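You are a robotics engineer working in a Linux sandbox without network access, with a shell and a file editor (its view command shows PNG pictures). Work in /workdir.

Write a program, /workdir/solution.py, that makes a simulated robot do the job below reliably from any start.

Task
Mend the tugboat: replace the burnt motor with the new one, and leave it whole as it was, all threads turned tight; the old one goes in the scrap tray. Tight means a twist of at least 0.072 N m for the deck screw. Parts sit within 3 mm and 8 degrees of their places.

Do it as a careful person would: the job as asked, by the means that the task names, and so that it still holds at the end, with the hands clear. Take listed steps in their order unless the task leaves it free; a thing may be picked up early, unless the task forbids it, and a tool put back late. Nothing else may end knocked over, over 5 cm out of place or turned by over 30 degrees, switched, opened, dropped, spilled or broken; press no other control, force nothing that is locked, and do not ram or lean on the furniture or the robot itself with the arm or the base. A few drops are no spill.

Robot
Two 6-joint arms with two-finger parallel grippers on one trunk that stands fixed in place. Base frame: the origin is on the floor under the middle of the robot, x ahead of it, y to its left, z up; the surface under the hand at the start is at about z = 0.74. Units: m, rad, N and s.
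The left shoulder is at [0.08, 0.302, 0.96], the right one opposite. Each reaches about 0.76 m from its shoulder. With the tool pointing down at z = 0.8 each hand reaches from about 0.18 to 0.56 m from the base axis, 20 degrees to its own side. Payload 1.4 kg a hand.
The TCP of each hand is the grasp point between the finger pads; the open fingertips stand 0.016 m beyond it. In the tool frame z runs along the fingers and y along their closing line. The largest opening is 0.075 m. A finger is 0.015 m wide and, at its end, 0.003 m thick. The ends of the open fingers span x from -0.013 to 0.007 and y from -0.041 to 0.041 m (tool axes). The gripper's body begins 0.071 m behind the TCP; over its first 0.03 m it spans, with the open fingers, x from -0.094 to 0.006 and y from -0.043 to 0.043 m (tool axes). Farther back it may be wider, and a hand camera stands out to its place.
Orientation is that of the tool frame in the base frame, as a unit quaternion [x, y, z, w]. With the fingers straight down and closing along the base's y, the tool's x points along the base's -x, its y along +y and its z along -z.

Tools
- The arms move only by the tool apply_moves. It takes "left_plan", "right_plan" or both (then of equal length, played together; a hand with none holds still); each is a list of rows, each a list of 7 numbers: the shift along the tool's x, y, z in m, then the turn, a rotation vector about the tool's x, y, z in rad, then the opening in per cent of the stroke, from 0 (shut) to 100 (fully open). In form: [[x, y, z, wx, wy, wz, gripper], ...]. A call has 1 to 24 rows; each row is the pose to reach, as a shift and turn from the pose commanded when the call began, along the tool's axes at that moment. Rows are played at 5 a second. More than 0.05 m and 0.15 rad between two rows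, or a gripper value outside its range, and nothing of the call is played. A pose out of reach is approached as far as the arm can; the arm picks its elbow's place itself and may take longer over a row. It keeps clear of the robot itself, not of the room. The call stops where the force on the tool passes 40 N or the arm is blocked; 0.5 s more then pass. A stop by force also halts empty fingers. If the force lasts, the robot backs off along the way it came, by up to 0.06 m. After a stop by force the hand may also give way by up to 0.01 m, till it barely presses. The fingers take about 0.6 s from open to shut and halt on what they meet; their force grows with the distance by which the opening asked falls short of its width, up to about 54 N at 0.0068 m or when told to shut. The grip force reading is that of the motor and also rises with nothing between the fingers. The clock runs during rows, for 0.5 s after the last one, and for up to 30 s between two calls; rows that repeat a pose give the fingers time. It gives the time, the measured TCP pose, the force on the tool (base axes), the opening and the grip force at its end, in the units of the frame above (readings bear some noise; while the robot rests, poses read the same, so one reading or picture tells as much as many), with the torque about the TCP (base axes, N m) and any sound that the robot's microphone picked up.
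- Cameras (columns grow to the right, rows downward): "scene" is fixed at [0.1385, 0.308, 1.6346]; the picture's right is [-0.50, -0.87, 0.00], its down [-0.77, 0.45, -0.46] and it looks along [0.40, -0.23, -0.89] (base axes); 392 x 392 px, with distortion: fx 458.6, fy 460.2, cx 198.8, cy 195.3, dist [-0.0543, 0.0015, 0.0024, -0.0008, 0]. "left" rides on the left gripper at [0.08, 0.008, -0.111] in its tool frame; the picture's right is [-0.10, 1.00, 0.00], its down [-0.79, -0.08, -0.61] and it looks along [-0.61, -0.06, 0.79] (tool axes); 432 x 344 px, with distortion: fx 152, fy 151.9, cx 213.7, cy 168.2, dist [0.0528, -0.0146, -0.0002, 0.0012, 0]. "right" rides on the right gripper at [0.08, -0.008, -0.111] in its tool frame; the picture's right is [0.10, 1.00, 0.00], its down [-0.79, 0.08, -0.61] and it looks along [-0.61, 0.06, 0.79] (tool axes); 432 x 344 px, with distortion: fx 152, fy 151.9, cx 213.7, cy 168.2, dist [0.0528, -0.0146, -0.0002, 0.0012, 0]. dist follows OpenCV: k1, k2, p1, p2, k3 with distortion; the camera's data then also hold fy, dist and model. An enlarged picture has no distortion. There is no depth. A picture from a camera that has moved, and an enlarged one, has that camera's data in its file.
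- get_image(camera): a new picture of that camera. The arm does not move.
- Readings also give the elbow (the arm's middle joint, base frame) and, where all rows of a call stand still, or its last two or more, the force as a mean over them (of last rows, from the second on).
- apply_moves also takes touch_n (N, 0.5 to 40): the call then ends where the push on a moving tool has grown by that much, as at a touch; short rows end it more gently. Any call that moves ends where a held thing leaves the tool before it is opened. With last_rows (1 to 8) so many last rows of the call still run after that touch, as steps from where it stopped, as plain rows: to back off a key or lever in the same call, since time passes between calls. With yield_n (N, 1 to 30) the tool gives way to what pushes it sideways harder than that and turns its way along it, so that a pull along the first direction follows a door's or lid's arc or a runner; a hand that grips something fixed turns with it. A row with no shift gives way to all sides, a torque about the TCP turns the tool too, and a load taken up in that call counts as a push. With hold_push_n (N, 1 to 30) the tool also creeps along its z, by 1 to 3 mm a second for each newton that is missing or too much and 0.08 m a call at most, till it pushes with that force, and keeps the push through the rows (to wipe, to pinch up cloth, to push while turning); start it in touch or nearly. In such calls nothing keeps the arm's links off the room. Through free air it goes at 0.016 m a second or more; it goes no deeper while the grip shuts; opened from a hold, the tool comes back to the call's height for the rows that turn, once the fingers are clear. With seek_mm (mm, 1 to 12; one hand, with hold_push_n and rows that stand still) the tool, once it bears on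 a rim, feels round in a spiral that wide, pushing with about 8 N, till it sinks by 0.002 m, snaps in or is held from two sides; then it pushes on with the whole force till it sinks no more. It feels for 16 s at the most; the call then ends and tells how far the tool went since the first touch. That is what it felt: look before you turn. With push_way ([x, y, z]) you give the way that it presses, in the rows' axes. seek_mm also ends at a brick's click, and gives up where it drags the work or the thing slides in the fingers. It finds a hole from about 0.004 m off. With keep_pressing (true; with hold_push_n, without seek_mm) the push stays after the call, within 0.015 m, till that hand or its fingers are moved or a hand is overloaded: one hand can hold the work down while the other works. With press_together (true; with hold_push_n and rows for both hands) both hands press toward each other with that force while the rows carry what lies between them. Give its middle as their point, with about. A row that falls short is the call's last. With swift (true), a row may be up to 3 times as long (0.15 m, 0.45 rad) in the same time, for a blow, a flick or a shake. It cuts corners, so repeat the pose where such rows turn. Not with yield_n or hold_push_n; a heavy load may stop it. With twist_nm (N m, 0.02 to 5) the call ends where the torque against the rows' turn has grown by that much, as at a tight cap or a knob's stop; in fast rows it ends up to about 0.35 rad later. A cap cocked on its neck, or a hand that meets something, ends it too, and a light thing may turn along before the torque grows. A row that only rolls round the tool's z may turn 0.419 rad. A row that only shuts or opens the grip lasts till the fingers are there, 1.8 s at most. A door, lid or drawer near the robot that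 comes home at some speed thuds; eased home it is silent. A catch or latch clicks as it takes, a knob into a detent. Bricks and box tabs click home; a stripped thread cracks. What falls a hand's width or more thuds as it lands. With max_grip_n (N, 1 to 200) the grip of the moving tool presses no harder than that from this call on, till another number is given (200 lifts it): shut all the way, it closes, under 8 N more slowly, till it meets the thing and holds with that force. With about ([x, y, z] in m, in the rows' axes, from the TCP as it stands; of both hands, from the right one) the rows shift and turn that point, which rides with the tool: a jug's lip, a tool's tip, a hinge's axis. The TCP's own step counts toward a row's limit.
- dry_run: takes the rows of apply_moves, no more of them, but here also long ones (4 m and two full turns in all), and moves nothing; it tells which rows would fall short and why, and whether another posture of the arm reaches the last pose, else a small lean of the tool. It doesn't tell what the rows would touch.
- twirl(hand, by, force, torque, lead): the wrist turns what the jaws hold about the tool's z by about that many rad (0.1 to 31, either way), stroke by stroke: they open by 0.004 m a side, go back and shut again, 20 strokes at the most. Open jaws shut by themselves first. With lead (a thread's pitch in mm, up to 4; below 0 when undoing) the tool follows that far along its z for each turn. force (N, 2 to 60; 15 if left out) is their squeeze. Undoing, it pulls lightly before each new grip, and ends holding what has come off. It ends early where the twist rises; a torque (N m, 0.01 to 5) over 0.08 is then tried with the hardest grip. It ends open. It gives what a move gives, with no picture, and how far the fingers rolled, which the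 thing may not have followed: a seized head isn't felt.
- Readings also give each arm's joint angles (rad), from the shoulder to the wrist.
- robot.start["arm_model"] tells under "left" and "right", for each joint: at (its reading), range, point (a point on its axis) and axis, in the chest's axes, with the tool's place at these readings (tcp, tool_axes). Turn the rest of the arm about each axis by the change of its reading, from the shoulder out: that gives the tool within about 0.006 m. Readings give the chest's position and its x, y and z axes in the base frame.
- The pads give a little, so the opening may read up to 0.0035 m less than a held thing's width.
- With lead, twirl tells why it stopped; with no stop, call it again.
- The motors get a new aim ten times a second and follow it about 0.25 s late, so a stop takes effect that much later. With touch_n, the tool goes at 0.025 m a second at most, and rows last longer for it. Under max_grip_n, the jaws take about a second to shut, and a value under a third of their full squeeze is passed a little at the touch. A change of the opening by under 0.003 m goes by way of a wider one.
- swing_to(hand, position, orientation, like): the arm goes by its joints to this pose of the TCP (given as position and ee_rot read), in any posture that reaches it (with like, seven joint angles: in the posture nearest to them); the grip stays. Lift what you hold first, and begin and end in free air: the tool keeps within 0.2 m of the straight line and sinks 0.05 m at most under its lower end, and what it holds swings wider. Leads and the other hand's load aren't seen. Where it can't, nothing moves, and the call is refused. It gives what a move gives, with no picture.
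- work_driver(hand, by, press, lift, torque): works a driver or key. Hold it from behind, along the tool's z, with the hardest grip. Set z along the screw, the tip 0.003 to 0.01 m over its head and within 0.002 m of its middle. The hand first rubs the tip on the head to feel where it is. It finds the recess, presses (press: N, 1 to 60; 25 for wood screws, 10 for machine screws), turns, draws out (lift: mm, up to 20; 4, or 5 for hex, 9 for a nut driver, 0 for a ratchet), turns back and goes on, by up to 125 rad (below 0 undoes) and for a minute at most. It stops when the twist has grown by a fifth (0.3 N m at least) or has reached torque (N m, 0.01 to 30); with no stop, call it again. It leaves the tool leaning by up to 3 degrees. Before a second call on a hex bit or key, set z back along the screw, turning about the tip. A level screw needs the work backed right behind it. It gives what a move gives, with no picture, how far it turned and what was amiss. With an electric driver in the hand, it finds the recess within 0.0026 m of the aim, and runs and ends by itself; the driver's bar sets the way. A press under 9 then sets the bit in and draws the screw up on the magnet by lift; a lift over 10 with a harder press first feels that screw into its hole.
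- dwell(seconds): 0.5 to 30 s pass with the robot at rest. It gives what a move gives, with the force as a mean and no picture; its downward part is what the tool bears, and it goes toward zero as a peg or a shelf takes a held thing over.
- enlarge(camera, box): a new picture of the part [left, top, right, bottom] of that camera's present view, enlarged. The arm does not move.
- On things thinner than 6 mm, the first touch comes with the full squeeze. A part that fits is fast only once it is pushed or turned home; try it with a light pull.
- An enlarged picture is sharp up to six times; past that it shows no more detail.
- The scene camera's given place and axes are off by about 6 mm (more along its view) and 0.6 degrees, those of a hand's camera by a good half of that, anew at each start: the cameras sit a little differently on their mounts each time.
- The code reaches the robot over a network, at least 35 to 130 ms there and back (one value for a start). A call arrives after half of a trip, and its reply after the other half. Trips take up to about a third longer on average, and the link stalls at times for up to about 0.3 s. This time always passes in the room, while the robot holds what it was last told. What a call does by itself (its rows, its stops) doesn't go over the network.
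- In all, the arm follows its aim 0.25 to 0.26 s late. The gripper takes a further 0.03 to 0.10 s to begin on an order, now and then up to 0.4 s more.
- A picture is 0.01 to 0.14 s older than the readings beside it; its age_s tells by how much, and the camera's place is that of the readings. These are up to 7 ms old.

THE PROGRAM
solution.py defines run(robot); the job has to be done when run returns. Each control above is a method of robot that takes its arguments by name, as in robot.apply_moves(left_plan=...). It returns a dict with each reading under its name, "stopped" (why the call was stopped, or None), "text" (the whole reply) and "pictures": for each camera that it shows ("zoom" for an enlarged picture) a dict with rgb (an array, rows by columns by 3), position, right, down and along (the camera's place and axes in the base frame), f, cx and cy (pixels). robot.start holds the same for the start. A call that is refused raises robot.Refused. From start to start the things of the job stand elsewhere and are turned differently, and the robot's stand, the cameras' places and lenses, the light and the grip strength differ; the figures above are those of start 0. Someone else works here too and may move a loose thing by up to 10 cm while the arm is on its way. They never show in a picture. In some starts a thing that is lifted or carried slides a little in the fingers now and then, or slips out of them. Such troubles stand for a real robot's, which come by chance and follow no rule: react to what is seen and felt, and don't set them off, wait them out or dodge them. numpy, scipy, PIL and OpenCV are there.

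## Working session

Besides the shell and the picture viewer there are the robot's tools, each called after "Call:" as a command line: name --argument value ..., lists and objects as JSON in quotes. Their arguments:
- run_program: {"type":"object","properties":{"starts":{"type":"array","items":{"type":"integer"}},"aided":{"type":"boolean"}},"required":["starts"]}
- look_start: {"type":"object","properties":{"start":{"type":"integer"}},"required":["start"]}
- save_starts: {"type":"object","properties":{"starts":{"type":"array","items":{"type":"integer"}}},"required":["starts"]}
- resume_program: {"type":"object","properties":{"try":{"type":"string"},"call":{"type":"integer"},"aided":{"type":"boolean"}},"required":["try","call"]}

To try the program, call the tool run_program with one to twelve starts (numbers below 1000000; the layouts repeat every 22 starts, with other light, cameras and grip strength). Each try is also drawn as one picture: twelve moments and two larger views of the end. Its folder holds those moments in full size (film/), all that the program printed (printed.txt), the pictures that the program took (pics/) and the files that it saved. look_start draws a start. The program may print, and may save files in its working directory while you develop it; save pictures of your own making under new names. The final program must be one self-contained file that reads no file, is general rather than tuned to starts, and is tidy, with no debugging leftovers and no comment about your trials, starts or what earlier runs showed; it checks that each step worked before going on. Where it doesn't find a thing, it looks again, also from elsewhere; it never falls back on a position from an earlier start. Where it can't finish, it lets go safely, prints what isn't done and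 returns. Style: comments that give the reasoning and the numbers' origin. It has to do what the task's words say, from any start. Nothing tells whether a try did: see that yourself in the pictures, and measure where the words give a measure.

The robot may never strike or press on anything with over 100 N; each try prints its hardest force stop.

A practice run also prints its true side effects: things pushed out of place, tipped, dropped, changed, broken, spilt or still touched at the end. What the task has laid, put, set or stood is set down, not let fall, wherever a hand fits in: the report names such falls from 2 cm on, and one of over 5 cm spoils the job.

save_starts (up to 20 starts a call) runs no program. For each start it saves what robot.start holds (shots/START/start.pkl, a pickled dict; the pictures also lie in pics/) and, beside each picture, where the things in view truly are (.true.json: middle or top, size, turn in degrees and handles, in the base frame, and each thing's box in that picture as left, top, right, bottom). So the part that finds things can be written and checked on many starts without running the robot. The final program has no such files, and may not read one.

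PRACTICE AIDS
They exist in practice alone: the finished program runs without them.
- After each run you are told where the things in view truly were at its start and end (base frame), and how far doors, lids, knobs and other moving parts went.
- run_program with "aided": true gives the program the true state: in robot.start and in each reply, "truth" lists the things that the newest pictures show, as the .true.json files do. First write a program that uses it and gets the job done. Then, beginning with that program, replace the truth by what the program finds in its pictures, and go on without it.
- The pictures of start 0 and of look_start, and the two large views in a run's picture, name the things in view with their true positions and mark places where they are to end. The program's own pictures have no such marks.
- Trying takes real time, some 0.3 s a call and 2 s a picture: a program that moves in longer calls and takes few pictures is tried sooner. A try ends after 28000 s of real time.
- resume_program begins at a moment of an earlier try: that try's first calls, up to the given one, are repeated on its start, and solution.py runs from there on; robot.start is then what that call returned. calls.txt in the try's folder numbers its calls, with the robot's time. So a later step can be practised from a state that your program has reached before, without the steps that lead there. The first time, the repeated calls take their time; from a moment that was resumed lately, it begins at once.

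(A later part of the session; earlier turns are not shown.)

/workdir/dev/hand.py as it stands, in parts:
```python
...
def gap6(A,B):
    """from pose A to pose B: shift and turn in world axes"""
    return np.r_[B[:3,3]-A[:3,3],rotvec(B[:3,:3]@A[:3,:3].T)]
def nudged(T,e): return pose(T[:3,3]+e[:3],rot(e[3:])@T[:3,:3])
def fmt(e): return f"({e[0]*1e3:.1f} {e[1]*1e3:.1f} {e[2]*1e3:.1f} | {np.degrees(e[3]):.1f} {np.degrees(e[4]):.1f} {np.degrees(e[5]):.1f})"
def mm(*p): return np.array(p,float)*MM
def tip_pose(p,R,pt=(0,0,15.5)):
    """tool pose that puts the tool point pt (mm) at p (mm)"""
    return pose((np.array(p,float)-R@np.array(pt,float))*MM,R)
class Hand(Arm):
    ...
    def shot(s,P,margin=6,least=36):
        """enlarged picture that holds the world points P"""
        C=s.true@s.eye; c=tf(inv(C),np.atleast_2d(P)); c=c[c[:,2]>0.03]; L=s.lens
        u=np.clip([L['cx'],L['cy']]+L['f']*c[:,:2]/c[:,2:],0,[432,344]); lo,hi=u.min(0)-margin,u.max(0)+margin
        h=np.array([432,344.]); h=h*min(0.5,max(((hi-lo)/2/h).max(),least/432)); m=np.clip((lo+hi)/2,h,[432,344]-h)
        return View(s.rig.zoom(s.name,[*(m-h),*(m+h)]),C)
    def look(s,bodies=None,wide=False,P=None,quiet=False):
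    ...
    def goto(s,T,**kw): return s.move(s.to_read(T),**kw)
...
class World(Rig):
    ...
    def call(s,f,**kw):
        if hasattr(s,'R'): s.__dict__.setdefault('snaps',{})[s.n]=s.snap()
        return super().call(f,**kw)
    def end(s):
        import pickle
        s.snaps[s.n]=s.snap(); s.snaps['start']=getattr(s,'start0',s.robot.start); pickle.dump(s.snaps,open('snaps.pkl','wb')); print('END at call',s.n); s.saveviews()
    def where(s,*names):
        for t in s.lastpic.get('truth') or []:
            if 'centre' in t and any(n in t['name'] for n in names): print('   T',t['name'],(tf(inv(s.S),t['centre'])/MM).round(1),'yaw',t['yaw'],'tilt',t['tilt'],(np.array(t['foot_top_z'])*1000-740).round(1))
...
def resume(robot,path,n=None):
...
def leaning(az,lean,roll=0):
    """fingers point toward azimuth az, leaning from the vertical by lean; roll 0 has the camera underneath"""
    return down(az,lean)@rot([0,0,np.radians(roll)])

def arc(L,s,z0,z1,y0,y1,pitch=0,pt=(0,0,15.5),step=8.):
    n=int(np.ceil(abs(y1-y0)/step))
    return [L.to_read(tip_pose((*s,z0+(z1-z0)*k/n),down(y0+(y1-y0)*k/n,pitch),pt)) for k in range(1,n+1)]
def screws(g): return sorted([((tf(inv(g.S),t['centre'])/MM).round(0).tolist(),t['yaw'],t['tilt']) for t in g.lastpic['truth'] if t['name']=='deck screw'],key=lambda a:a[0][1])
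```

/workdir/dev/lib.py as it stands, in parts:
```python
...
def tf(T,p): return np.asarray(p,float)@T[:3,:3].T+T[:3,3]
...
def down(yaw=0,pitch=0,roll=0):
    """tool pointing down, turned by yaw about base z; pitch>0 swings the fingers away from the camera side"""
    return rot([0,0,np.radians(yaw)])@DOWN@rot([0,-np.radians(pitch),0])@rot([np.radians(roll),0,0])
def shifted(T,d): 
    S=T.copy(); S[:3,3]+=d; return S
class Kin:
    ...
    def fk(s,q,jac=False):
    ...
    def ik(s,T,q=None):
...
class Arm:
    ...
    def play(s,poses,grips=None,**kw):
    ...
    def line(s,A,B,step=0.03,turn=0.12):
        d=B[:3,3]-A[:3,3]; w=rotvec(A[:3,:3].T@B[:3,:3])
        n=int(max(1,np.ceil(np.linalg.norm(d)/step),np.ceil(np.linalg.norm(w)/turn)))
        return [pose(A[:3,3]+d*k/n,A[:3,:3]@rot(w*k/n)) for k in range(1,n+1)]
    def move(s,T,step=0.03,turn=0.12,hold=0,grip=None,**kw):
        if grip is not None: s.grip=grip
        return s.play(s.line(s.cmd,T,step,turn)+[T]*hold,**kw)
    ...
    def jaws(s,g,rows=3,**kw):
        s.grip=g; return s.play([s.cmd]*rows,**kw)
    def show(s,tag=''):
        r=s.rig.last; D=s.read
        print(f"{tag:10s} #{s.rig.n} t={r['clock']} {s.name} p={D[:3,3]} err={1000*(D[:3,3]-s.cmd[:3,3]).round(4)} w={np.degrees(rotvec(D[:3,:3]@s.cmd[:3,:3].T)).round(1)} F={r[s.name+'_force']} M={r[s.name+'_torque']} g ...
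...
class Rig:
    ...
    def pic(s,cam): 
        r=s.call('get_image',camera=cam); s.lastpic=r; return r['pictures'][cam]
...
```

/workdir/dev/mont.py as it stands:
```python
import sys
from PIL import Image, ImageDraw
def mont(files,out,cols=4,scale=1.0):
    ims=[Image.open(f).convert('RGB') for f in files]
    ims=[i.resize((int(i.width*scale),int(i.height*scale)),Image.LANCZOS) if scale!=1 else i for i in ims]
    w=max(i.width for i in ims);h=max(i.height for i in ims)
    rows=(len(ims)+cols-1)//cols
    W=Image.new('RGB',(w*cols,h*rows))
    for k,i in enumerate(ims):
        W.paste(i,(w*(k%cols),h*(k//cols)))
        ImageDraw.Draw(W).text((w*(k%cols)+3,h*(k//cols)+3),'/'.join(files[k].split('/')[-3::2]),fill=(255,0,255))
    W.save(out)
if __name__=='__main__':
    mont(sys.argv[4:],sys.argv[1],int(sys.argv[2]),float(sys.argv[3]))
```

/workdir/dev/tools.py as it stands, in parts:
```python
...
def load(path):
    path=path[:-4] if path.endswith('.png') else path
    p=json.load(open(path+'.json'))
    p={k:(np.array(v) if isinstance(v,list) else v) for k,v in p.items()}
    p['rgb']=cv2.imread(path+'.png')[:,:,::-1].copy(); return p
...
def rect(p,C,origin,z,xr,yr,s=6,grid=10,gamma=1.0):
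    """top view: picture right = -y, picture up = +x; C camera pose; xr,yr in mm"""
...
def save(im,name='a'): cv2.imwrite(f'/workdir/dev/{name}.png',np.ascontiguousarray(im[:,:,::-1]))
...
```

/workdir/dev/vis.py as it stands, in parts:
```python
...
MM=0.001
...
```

```bash
cd /workdir && cat > solution.py <<'E'
import sys; sys.path.insert(0,'/workdir/dev')
from hand import *
def run(robot):
    g=World(robot); L,R=g.L,g.R
    T=g.S@tip_pose((0,0,130),down(20,15))
    L.move(T,hold=5)
    q=L.kin.ik(T,L.q); print(fmt(gap6(L.kin.fk(L.q),L.read)),q)
    sg=np.array([1,1,-1,1,1,1])
    for step,n in ((2,20),(5,8),(10,4),(40,1),(20,6),(60,2),(5,3),(15,1),(8,1)):
        for d in (1,1,-1,-1):
            P=[L.kin.fk(q+sg*d*step*1e-3*(i+1)) for i in range(n)]; q=q+sg*d*step*1e-3*n
            L.play(P); a=(L.q-q)*sg*d*1000
            if d==1: print(step,n,end='')
            print(' ',a.round(0).astype(int),end='')
            if step==5 and n==8:
                g.call('dwell',seconds=3); print('->',((L.q-q)*sg*d*1000).round(0).astype(int),end='')
        print()
E
```

```text
(no output)
```

Call:
run_program --starts '[0,6]' --aided true

```text
start 0: the program ran to its end; ended at 74 s after 41 calls; force stops 0; side effects: none; picture: runs/018_start0/film.png
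truly, at the start (base frame, m): tugboat hull middle [0.415, 0.176, 0.775], turned -90.0 degrees; new motor middle [0.506, 0.098, 0.748], turned 62.0 degrees; boat deck middle [0.415, 0.176, 0.805], turned -90.0 degrees; wheelhouse middle [0.415, 0.154, 0.808], turned -90.0 degrees; scrap tray top [0.48, -0.028, 0.744], turned -88.0 degrees; cross screwdriver middle [0.303, 0.042, 0.755], turned -109.0 degrees; screw tray middle [0.525, 0.38, 0.746], turned -90.0 degrees; scrap tray middle [0.48, -0.028, 0.752], turned -88.0 degrees; tugboat leaflet middle [0.707, 0.152, 0.873], turned -99.0 degrees
truly, at the end (base frame, m): tugboat hull middle [0.415, 0.176, 0.775], turned -90.0 degrees; new motor middle [0.506, 0.098, 0.748], turned 62.0 degrees; boat deck middle [0.415, 0.176, 0.805], turned -90.0 degrees; deck screw middle [0.424, 0.246, 0.789], turned -90.0 degrees; wheelhouse middle [0.415, 0.154, 0.808], turned -90.0 degrees; scrap tray top [0.48, -0.028, 0.744], turned -88.0 degrees; cross screwdriver middle [0.303, 0.042, 0.755], turned -109.0 degrees; scrap tray middle [0.48, -0.028, 0.752], turned -88.0 degrees; screw tray middle [0.525, 0.38, 0.746], turned -90.0 degrees; tugboat leaflet middle [0.707, 0.152, 0.873], turned -99.0 degrees
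(0.1 -0.4 0.1 | -0.1 -0.1 -0.0) [0.3439 0.3765 1.7406 0.821  1.7369 0.676 ]
2 20  [ -4  -9  -4 -11 -12 -13]2 20  [ -2  -3  -1  -6  -7 -11]  [  0 -11 -10 -15  -7 -12]  [ -2  -7  -4 -10  -5  -5]
5 8  [  0  -7  -4  -9  -9 -11]-> [  0  -7  -2  -8  -7 -11]5 8  [ -5  -5  -6  -7 -14 -11]-> [ -3  -5  -4  -7 -12 -11]  [  0  -5  -1  -8 -10 -12]-> [  0  -5   1  -5  -8 -10]  [ -2  -7  -4 -10  -8 -12]-> [  0  -5  -3  -8  -7 -10]
10 4  [ -7  -3  -2 -11 -14 -14]10 4  [ -2  -7  -4  -9 -16 -12]  [ -2 -11 -10 -12  -8 -12]  [ -3  -5  -4 -13 -10 -13]
40 1  [  0 -10  -9 -15 -12 -13]40 1  [  0 -17 -16 -18 -12 -11]  [ -2   5   8 -10 -12 -14]  [ -2   0   6  -6 -14 -10]
20 6  [ -3  -8  -9 -14 -12 -14]  STOP None ['left hand out of reach, approached as far as the arm can: row 3 (row 3: the arm would meet the other arm; short by 0.006 m and 0.035 rad)']
20 6  [-83 -92 -91 -96 -90 -92]  STOP None ['left hand out of reach, approached as far as the arm can: row 1 (row 1: the arm would meet the other arm; short by 0.015 m and 0.087 rad)']
  [-39 -34 -33 -28 -30 -30]  [ -2  -7  -1 -13 -15 -19]
60 2  [  0  -7  -7 -16 -14 -11]  STOP None ['left hand out of reach, approached as far as the arm can: row 1 (row 1: the arm would meet the other arm; short by 0.006 m and 0.035 rad)']
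60 2  [-81 -85 -86 -91 -89 -87]  STOP None ['left hand out of reach, approached as far as the arm can: row 1 (row 1: the arm would meet the other arm; short by 0.004 m and 0.035 rad)']
  [-39 -35 -34 -35 -37 -37]  [  0  -5  -3 -25 -29 -26]
5 3  [-1 -5 -4 -2  0 -2]5 3  [-4 -6 -5 -8 -2 -1]  [ -2  -6  -3  -9 -11 -12]  [ -2  -5  -4 -17 -17 -17]
15 1  [-1 -8 -5  2  4  2]15 1  [ 0 -6 -1 -1 -4 -1]  [ -2  -6  -7 -16 -13 -14]  [ -2   0   1 -15 -17 -17]
8 1  [-1 -6 -2  2  7  7]8 1  [ 1 -4 -1  3  1  3]  [ -6  -2  -5 -11 -13 -14]  [ -3  -5  -4 -17 -15 -22]

start 6: the program ran to its end; ended at 78 s after 41 calls; force stops 0; side effects: none; picture: runs/018_start6/film.png
truly, at the start (base frame, m): tugboat hull middle [0.565, 0.176, 0.775], turned -90.0 degrees; new motor middle [0.481, 0.088, 0.748], turned -73.0 degrees; boat deck middle [0.565, 0.176, 0.805], turned -90.0 degrees; wheelhouse middle [0.565, 0.154, 0.808], turned -90.0 degrees; scrap tray top [0.555, -0.072, 0.744], turned -87.0 degrees; cross screwdriver middle [0.423, -0.049, 0.755], turned -110.0 degrees; scrap tray middle [0.555, -0.072, 0.752], turned -87.0 degrees
truly, at the end (base frame, m): tugboat hull middle [0.565, 0.176, 0.775], turned -90.0 degrees; new motor middle [0.481, 0.088, 0.748], turned -73.0 degrees; boat deck middle [0.565, 0.176, 0.805], turned -90.0 degrees; wheelhouse middle [0.565, 0.154, 0.808], turned -90.0 degrees; scrap tray top [0.555, -0.072, 0.744], turned -87.0 degrees; cross screwdriver middle [0.423, -0.049, 0.755], turned -110.0 degrees; screw tray middle [0.675, 0.38, 0.746], turned -90.0 degrees; scrap tray middle [0.555, -0.072, 0.752], turned -87.0 degrees; tugboat leaflet middle [0.853, 0.229, 0.873], turned -96.0 degrees
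(-0.1 0.3 -0.2 | 0.0 -0.0 -0.0) [0.2457 1.0685 0.5747 1.28   1.7164 0.5787]
2 20  [ -3 -12 -20 -16 -11  -8]2 20  [ -5   2  -8   5 -16 -10]  [  0  -6 -10  -8  -7  -6]  [ 0  0 15 -3 -7 -6]
5 8  [ -2  -7 -11 -14 -14 -10]-> [ -2  -7 -13 -13 -12 -10]5 8  [ -3  -5  -2 -13 -12 -10]-> [ -1  -1   3  -6 -11  -8]  [ -2  -9  -4 -12 -10 -11]-> [  0  -6   3  -5 -10 -11]  [  0 -18 -22 -22  -8 -11]-> [  0 -18 -20 -22  -8  -9]
10 4  [ -5 -12 -30 -21 -16 -12]10 4  [ -1   2  10  -2 -12  -6]  [  0  -7  -1 -12  -9 -13]  [  2  -5   6  -8  -8 -11]
40 1  [ -5  -8 -11 -20 -18 -13]40 1  [ -5 -21 -55 -27 -19 -13]  [ -2   1  17   1 -14 -13]  [  2  -9  -1 -10 -14 -11]
20 6  [ -5  -6  -6 -14 -19 -15]20 6  [ -4 -22 -35 -23 -15 -16]  [  1 -11 -20 -14 -11  -6]  [  0 -12 -10 -15 -12  -7]
60 2  [ -1 -20 -34 -33 -23 -18]60 2  [ -1 -50 -94 -63 -19 -11]  [  3  20  51  16 -16 -13]  [  2   0  15  -3 -21 -14]
5 3  [-3  1 -4 -7 -7 -8]5 3  [ -4  12  20   2 -13 -10]  [ -1 -13 -12 -16  -2  -5]  [  2 -16 -20 -22  -7  -6]
15 1  [-3 -3 -4 -3 -8 -8]15 1  [ -4   5  16  -1 -15 -12]  [  1 -18 -38 -14  -2  -5]  [  2 -23 -30 -24  -7  -7]
8 1  [-3 10  8 12 -3 -2]8 1  [  0  -5 -22  -8  -9  -9]  [-3 -1 16  2  0  1]  [  0  -9 -18  -6  -7  -6]
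```

```bash
cd /workdir && cat > solution.py <<'E'
import sys; sys.path.insert(0,'/workdir/dev')
from hand import *
BAND=np.array([2,6,4.5,10,11,11.])*1e-3
def run(robot):
    g=World(robot); L,R=g.L,g.R
    R.move(shifted(R.cmd,[0,-0.2,0]))
    pitch=20 if g.S[0,3]<0.5 else 30
    st=dict(q=L.q,lag=np.zeros(6))
    def go(P,k):
        out=[]
        for T in P:
            q=L.kin.ik(T,st['q']); st['lag']=np.clip(st['lag']+6*(q-st['q']),-BAND,BAND); st['q']=q; st['T']=T
            out.append(nudged(T,L.kin.fk(q,True)[1]@st['lag']*k))
        L.play(out); return (tf(L.read,mm(0,0,15.5))-tf(P[-1],mm(0,0,15.5)))/MM
    s=(-5,-35); pt=(3,0,15.5)
    T=g.S@tip_pose((*s,110),down(-40,pitch),pt); go(L.line(L.cmd,T),0)
    for k in (0,1):
        E=[]
        for rep in range(2):
            for a,b in ((-40,0),(0,40),(40,0),(0,-40)):
                E.append(go(arc(L,s,110,110,a,b,pitch,pt,step=6),k))
        print(k,'arc',*np.round(E,1)); E=[]
        for rep in range(2):
            for d in ((0,0,20),(0,0,-10),(0,0,-6),(0,0,-4),(3,0,0),(0,3,0),(-3,0,0),(0,-3,0)):
                E.append(go(L.line(st['T'],shifted(st['T'],mm(*d)),0.002),k))
        print(k,'lin',*np.round(E,1),np.sqrt(np.mean(np.square(E),0)))
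E
```

```text
(no output)
```

Call:
run_program --starts '[0,6]' --aided true

```text
start 0: the program ran to its end; ended at 82 s after 50 calls; force stops 0; side effects: none; picture: runs/019_start0/film.png
truly, at the start (base frame, m): tugboat hull middle [0.415, 0.176, 0.775], turned -90.0 degrees; new motor middle [0.506, 0.098, 0.748], turned 62.0 degrees; boat deck middle [0.415, 0.176, 0.805], turned -90.0 degrees; wheelhouse middle [0.415, 0.154, 0.808], turned -90.0 degrees; scrap tray top [0.48, -0.028, 0.744], turned -88.0 degrees; cross screwdriver middle [0.303, 0.042, 0.755], turned -109.0 degrees; screw tray middle [0.525, 0.38, 0.746], turned -90.0 degrees; scrap tray middle [0.48, -0.028, 0.752], turned -88.0 degrees; tugboat leaflet middle [0.707, 0.152, 0.873], turned -99.0 degrees
truly, at the end (base frame, m): tugboat hull middle [0.415, 0.176, 0.775], turned -90.0 degrees; new motor middle [0.506, 0.098, 0.748], turned 62.0 degrees; boat deck middle [0.415, 0.176, 0.805], turned -90.0 degrees; deck screw middle [0.424, 0.246, 0.789], turned -90.0 degrees; wheelhouse middle [0.415, 0.154, 0.808], turned -90.0 degrees; scrap tray top [0.48, -0.028, 0.744], turned -88.0 degrees; cross screwdriver middle [0.303, 0.042, 0.755], turned -109.0 degrees; scrap tray middle [0.48, -0.028, 0.752], turned -88.0 degrees; screw tray middle [0.525, 0.38, 0.746], turned -90.0 degrees; tugboat leaflet middle [0.707, 0.152, 0.873], turned -99.0 degrees
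0 arc [ 1.1 -2.4  0.3] [ 0.9 -1.3  0.8] [-2.3  1.6 -1.2] [ 0.4  0.8 -0.7] [ 0.6 -1.9  0.4] [ 1.  -2.3  0.2] [-1.8  1.7 -2. ] [ 0.7  0.6 -0.8]
0 lin [ 0.3  0.6 -2.4] [-0.6  1.   1.6] [-0.9  0.9  2.3] [-1.2  1.7  0.6] [-1.6  1.3  1. ] [-0.7 -0.   0.8] [-2.8  1.1 -2.3] [-2.   1.5 -1.2] [ 0.7  0.3 -2.8] [-2.1  0.5  1.2] [-0.2  1.   1.5] [-0.7  0.5  1.5] [-2.7  1.1 -0.6] [-1.2  0.4 -0.4] [-1.5  1.2 -1.8] [-1.9  2.4 -1.7] [1.5392 1.1217 1.6225]
1 arc [-1.3 -0.1 -1.2] [ 0.7  0.1 -1.1] [-1.4  0.4 -0.8] [-0.3 -0.2  0.7] [-0.2 -0.6 -0.8] [-0.  -0.5 -0.8] [-1.   1.2 -0.8] [-0.5 -0.  -0.2]
1 lin [-0.4 -0.2  1.3] [-1.8 -0.1 -2.6] [-1.5  0.1 -1.3] [-1.2 -1.  -2.1] [-1.4 -1.  -1.6] [-1.2  0.3 -0.4] [-1.7 -1.5  0. ] [ 1.1 -1.3  1.2] [-0.4  0.3  0.6] [-1.   1.2 -2.2] [-0.7  0.3 -1.6] [-0.8  1.  -2.5] [ 1.   1.9 -0.7] [-1.3 -1.1  0. ] [-2.1 -1.  -1. ] [ 2.  -0.4 -0.5] [1.3174 0.9495 1.4654]

start 6: the program ran to its end; ended at 83 s after 50 calls; force stops 0; side effects: none; picture: runs/019_start6/film.png
truly, at the start (base frame, m): tugboat hull middle [0.565, 0.176, 0.775], turned -90.0 degrees; new motor middle [0.481, 0.088, 0.748], turned -73.0 degrees; boat deck middle [0.565, 0.176, 0.805], turned -90.0 degrees; wheelhouse middle [0.565, 0.154, 0.808], turned -90.0 degrees; scrap tray top [0.555, -0.072, 0.744], turned -87.0 degrees; cross screwdriver middle [0.423, -0.049, 0.755], turned -110.0 degrees; scrap tray middle [0.555, -0.072, 0.752], turned -87.0 degrees
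truly, at the end (base frame, m): tugboat hull middle [0.565, 0.176, 0.775], turned -90.0 degrees; new motor middle [0.481, 0.088, 0.748], turned -73.0 degrees; boat deck middle [0.565, 0.176, 0.805], turned -90.0 degrees; wheelhouse middle [0.565, 0.154, 0.808], turned -90.0 degrees; scrap tray top [0.555, -0.072, 0.744], turned -87.0 degrees; scrap tray middle [0.555, -0.072, 0.752], turned -87.0 degrees; cross screwdriver middle [0.423, -0.049, 0.755], turned -110.0 degrees; screw tray middle [0.675, 0.38, 0.746], turned -90.0 degrees; tugboat leaflet middle [0.853, 0.229, 0.873], turned -96.0 degrees
0 arc [ 1.5 -1.3  2.4] [ 2.5 -2.7  1.7] [-4.2  4.1 -3.8] [3.6 0.9 2.7] [ 2.3 -1.4  2.3] [ 3.3 -3.7  1.5] [-2.7  3.5 -3.4] [2.6 1.  1.9]
0 lin [ 0.9  0.9 -4.3] [-2.2  1.8 -0.6] [-0.9  2.   2. ] [-1.6  1.8  1.6] [-1.4  1.9  1.1] [-0.6  1.   0.6] [-2.1  2.4 -3.6] [-1.8  2.6 -3. ] [ 1.2  1.4 -3.3] [-0.9  1.9  1.5] [-0.9  1.7  1.7] [-1.2  1.7  2.5] [-1.7  2.3  0.9] [-0.6  1.1  0.8] [-2.4  2.  -4. ] [-1.8  2.7 -3.4] [1.4878 1.8966 2.51  ]
1 arc [ 0.6 -1.5  0.1] [ 1.7 -1.9 -0.5] [-2.1  2.3 -1.8] [ 1.5  1.3 -0.5] [ 0.3 -1.3 -0.2] [ 2.7 -2.2 -0. ] [-1.3  1.3 -2. ] [ 0.6  0.8 -0.4]
1 lin [ 0.5  0.9 -0.3] [-0.5  0.8 -0.9] [-0.4  1.  -2.2] [-0.1  0.9 -2.1] [-0.2  0.2 -0.8] [-2.8  1.5 -2.4] [-1.2 -0.8 -1.3] [ 1.5 -0.4  0.8] [ 0.4 -0.3  0.6] [-1.6 -0.2 -1. ] [-1.8  0.3 -1.5] [-0.7  0.5 -1.6] [1.1 0.5 0.5] [-1.1  0.7 -1.2] [-1.5 -1.  -0.7] [ 1.   0.1 -0.1] [1.231  0.7301 1.3042]
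```

```bash
cd /workdir && cat > solution.py <<'E'
import sys; sys.path.insert(0,'/workdir/dev')
from hand import *
def run(robot):
    g=resume(robot,'017_start0',334); g.model=deck; L,R=g.L,g.R
    try:
      L.goto(shifted(L.true,[0,0,0.055])); L.look(); print(screws(g))
      R0=down(0,0)
      L.goto(tip_pose((-2,22,105),R0),grip=45); L.look()
      L.goto(tip_pose((-2,22,66),R0),hold=2); L.look()
      L.jaws(0,rows=6,max_grip_n=30); L.show('funnel')
      for dz in (12,35):
        L.goto(tip_pose((-2,22,68+dz),R0),hold=2,step=0.004); L.show('up'); L.shot([mm(0,-90,50),mm(0,90,50),mm(-42,0,0)]); g.where('deck','hull')
      L.goto(tip_pose((-2,22,68+80),R0),hold=2,step=0.01)
      R.goto(tip_pose((-60,-200,100),leaning(60,70,90)),grip=100); R.shot([mm(0,-90,130),mm(0,90,130),mm(0,0,160)],15); g.pic('right')
      L.goto(tip_pose((-85,22,68+80),R0),hold=2,step=0.02)
      L.goto(tip_pose((-85,22,68-30),R0),step=0.015)
      L.goto(tip_pose((-85,22,68-47),R0),hold=2,step=0.003); L.show('down');  L.shot([mm(-85,-90,10),mm(-85,90,10)]); g.where('deck')
      L.jaws(45); L.goto(tip_pose((-85,22,110),R0));  L.shot([mm(-85,-90,10),mm(-85,90,10)]); g.where('deck')
      R.goto(tip_pose((-100,-260,160),leaning(30,30,0)))
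      L.jaws(100)
      for p,Rr in (((35,0,90),down(0,-25)),((0,30,75),down(80,-10)),((0,-20,75),down(-80,-10)),((0,10,70),down(0,10))):
        L.goto(tip_pose(p,Rr),hold=2); v=L.look(bodies=[]); g.where('motor','clip','batt','hull'); L.shot([mm(-15,-10,30),mm(15,60,30)],5)
    finally: g.end()
E
```

```text
(no output)
```

Call:
resume_program --try "017_start0" --call 334 --aided true

```text
start 0: the program ran to its end; ended at 614 s after 37 calls; force stops 0; side effects: none; picture: runs/020_start0/film.png
truly, at the start (base frame, m): tugboat hull middle [0.415, 0.176, 0.775], turned -90.0 degrees; new motor middle [0.506, 0.098, 0.748], turned 62.0 degrees; boat deck middle [0.415, 0.176, 0.805], turned -90.0 degrees; wheelhouse middle [0.415, 0.154, 0.808], turned -90.0 degrees; scrap tray top [0.48, -0.028, 0.744], turned -88.0 degrees; cross screwdriver middle [0.303, 0.042, 0.755], turned -109.0 degrees; screw tray middle [0.525, 0.38, 0.746], turned -90.0 degrees; scrap tray middle [0.48, -0.028, 0.752], turned -88.0 degrees; tugboat leaflet middle [0.707, 0.152, 0.873], turned -99.0 degrees
truly, at the end (base frame, m): tugboat hull middle [0.416, 0.176, 0.775], turned -89.0 degrees; new motor middle [0.506, 0.098, 0.748], turned 62.0 degrees; boat deck middle [0.327, 0.181, 0.776], turned -86.0 degrees; blue cell middle [0.432, 0.158, 0.769], turned -89.0 degrees; motor clip middle [0.415, 0.206, 0.773], turned -89.0 degrees; deck screw middle [0.323, 0.143, 0.768], turned 94.0 degrees; wheelhouse middle [0.42, 0.361, 0.756], turned -89.0 degrees; burnt motor middle [0.415, 0.21, 0.772], turned 91.0 degrees; scrap tray top [0.48, -0.028, 0.744], turned -88.0 degrees; cross screwdriver middle [0.303, 0.041, 0.755], turned -109.0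 degrees; scrap tray middle [0.48, -0.028, 0.752], turned -88.0 degrees; screw tray middle [0.525, 0.38, 0.746], turned -90.0 degrees; tugboat leaflet middle [0.707, 0.152, 0.873], turned -99.0 degrees
 tugboat hull [ 1.  0. 35.] yaw -89.0 tilt 0 [ 8. 63.]
   T boat deck [ 1.  0. 74.] yaw -88.0 tilt 0 [53. 96.]
   T deck screw [ 8. 70. 59.] yaw 19.0 tilt 0 [53. 64.]
   T deck screw [ -5. -36.  59.] yaw 91.0 tilt 0 [53. 64.]
up         #344 t=578.4 left p=[0.4166 0.1979 0.856 ] err=[ 3.3 -1.1 -1.1] w=[-0.1 -0.7 -0.7] F=[0.3, -1.2, -4.6] M=[-0.03, 0.0, -0.08] gap=0.0191 ff=26.0 []
   T tugboat hull [ 1.  0. 35.] yaw -89.0 tilt 0 [ 8. 63.]
   T boat deck [ 3. -1. 97.] yaw -88.0 tilt 0 [ 76. 118.]
   T deck screw [10. 70. 81.] yaw 19.0 tilt 0 [76. 87.]
   T deck screw [ -3. -37.  81.] yaw 91.0 tilt 0 [76. 87.]
down       #352 t=590.3 left p=[0.3246 0.2032 0.7844] err=[-5.1  4.4  8.7] w=[ 0.6  2.  -1.1] F=[-1.4, 7.3, 21.4] M=[-0.88, -0.21, 0.13] gap=0.0224 ff=32.8 []
   T boat deck [-87.   5.  34.] yaw -85.0 tilt 12 [-6. 73.]
   T deck screw [-85.  71.   6.] yaw 22.0 tilt 2 [ 0. 11.]
   T deck screw [-92. -34.  26.] yaw 94.0 tilt 12 [19. 32.]
   T boat deck [-88.   5.  36.] yaw -86.0 tilt 12 [-4. 76.]
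   T deck screw [-84.  71.   6.] yaw 22.0 tilt 18 [-1. 13.]
   T deck screw [-92. -33.  28.] yaw 94.0 tilt 12 [22. 35.]
  STOP None ['left hand out of reach, approached as far as the arm can: row 4 (row 4: joint 4 at its end (1 is at the shoulder); short by 0.011 m and 0.035 rad)']
  look #360 left ['146/168'] innov (-0.5 -0.9 0.0 | 0.1 0.2 -0.2)
   T tugboat hull [ 1.  0. 35.] yaw -89.0 tilt 0 [ 8. 63.]
   T new motor [ 91. -78.   8.] yaw 62.0 tilt 0 [ 0. 15.]
   T motor clip [ 0. 30. 33.] yaw -89.0 tilt 0 [24. 42.]
   T burnt motor [ 0. 34. 32.] yaw 91.0 tilt 0 [24. 39.]
  look #363 left ['109/143'] innov (1.3 -12.2 6.3 | 2.8 -0.0 -0.3)
   T tugboat hull [ 1.  0. 35.] yaw -89.0 tilt 0 [ 8. 63.]
   T new motor [ 91. -78.   8.] yaw 62.0 tilt 0 [ 0. 15.]
   T motor clip [ 0. 30. 33.] yaw -89.0 tilt 0 [24. 42.]
   T burnt motor [ 0. 34. 32.] yaw 91.0 tilt 0 [24. 39.]
  look #367 left ['129/151'] innov (2.8 9.5 -8.6 | 0.1 1.3 0.7)
   T tugboat hull [ 1.  0. 35.] yaw -89.0 tilt 0 [ 8. 63.]
   T new motor [ 91. -78.   8.] yaw 62.0 tilt 0 [ 0. 15.]
   T motor clip [ 0. 30. 33.] yaw -89.0 tilt 0 [24. 42.]
   T burnt motor [ 0. 34. 32.] yaw 91.0 tilt 0 [24. 39.]
  look #370 left ['108/168'] innov (-0.2 -1.7 0.5 | 0.6 1.2 -0.2)
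   T tugboat hull [ 1.  0. 35.] yaw -89.0 tilt 0 [ 8. 63.]
   T new motor [ 91. -78.   8.] yaw 62.0 tilt 0 [ 0. 15.]
   T motor clip [ 0. 30. 33.] yaw -89.0 tilt 0 [24. 42.]
   T burnt motor [ 0. 34. 32.] yaw 91.0 tilt 0 [24. 39.]
END at call 371
```

```bash
cd /workdir && ls runs/020_start0/pics/*.png | wc -l; python3 dev/mont.py dev/m0.png 4 1 $(ls runs/020_start0/pics/*.png | tail -14 | head -6);  python3 dev/mont.py dev/m1.png 3 1.4 $(ls runs/020_start0/pics/*.png | tail -8)
```

```text
18
```

View /workdir/dev/m0.png

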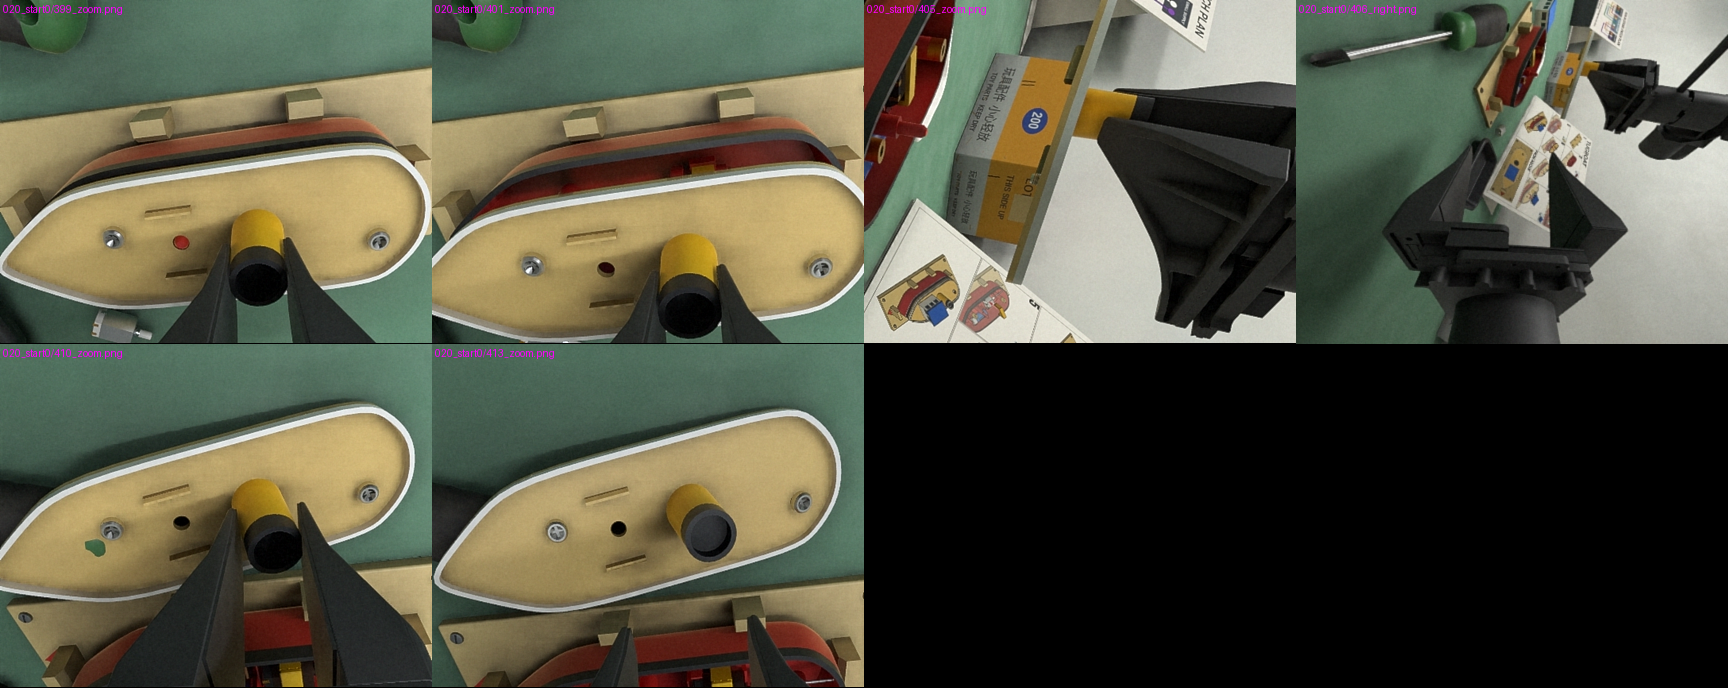

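View /workdir/dev/m1.png

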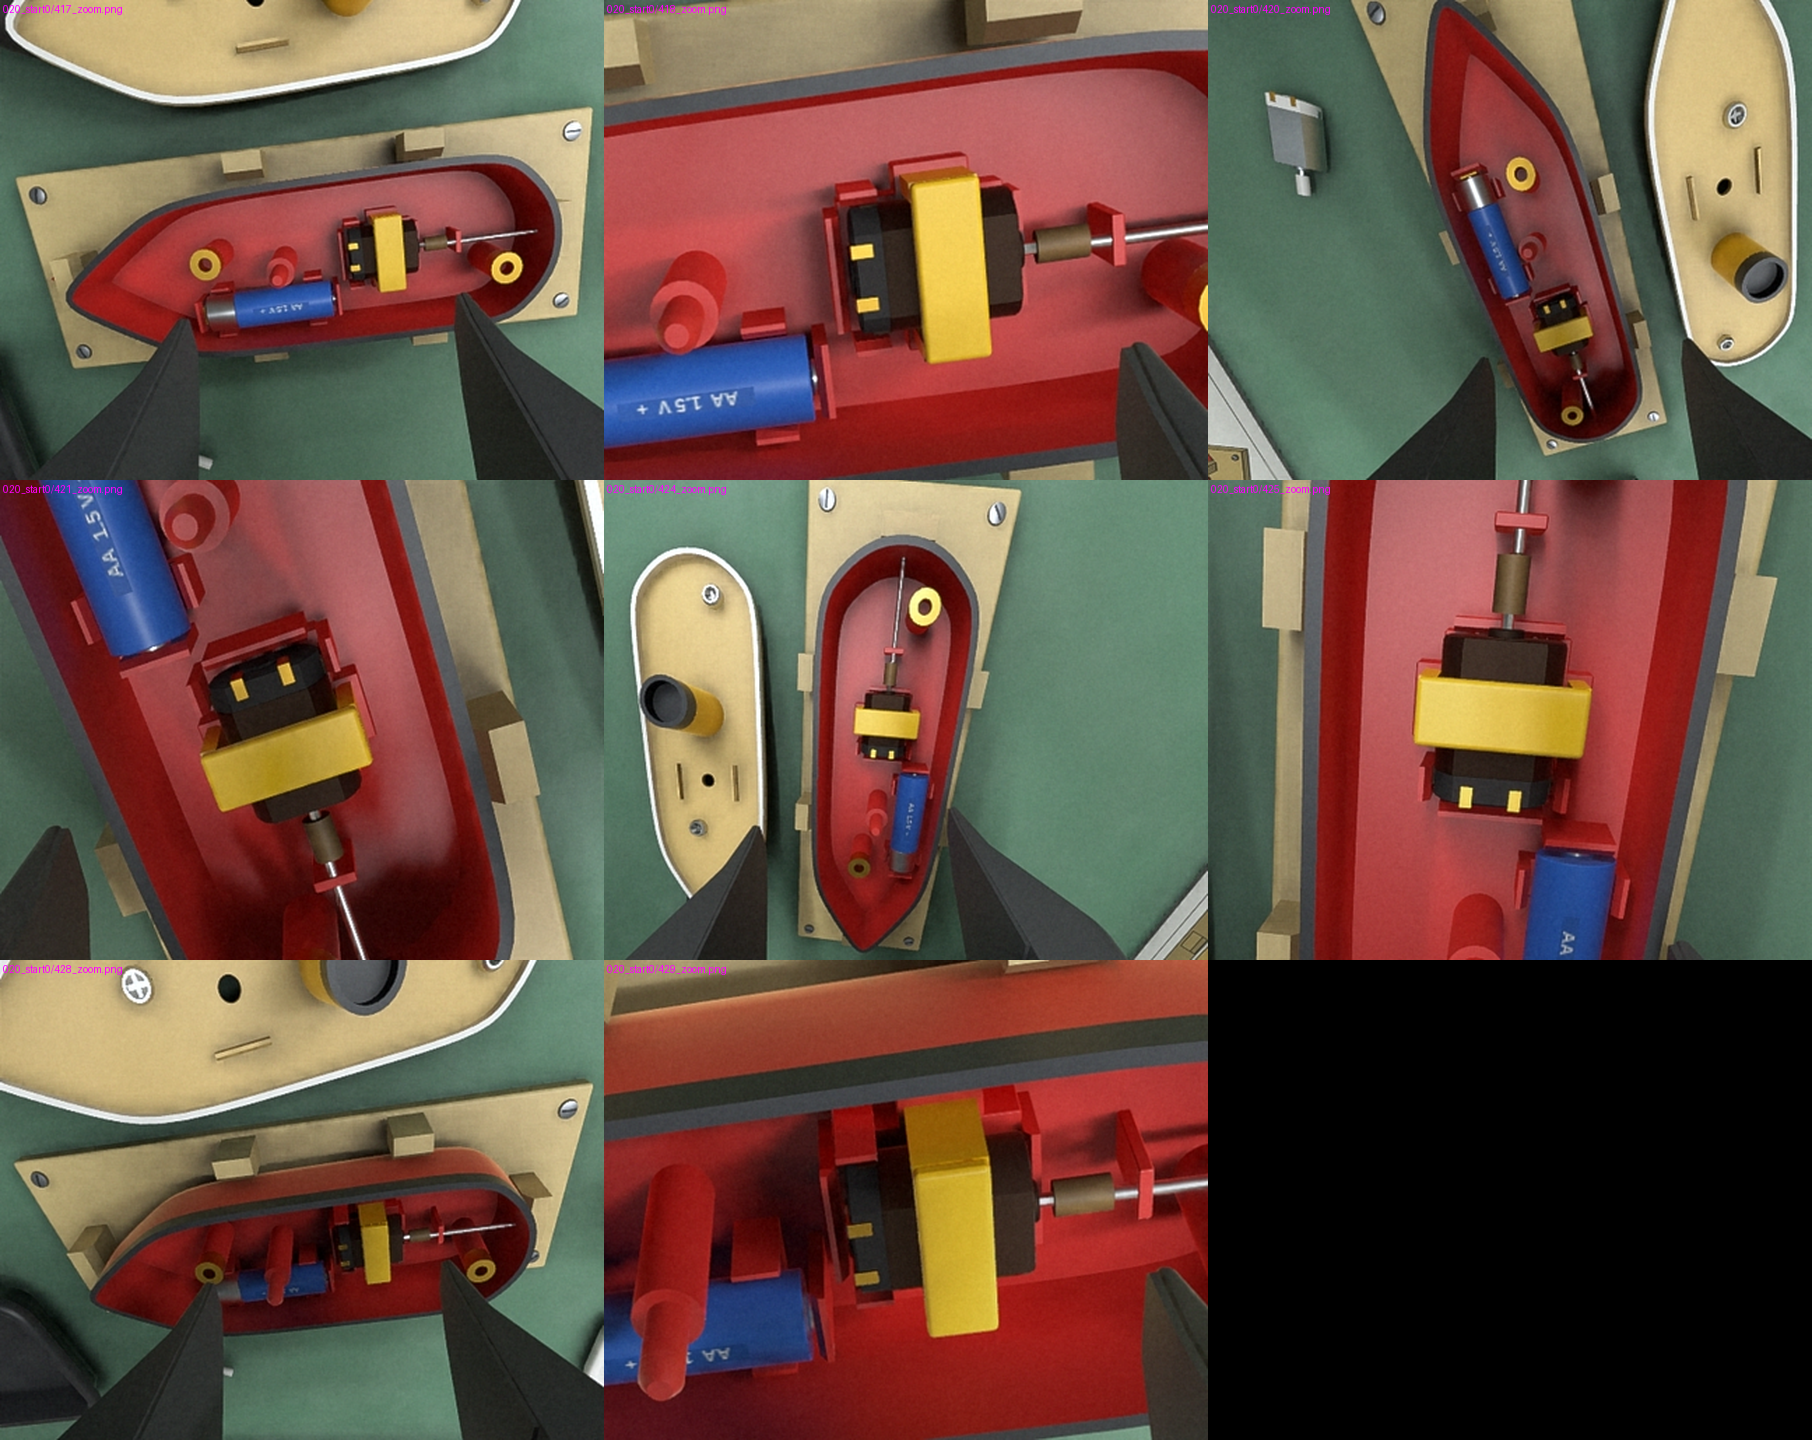

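```bash
cd /workdir && cat > dev/t.py <<'E'
from tools import *
import pickle
V=pickle.load(open('/workdir/runs/020_start0/views.pkl','rb'))
print(len(V))
p,C,_=V[-4]
a=rect(p,C,np.zeros(3),8,(-50,50),(-125,125),s=7)
b=rect(p,C,np.zeros(3),48.5,(-40,40),(-125,125),s=7)
p,C,_=V[-1]
c=rect(p,C,np.zeros(3),48.5,(-40,40),(-125,125),s=7)
save(np.vstack([a,b,c]))
E
cd dev && python3 t.py
```

```text
7
```

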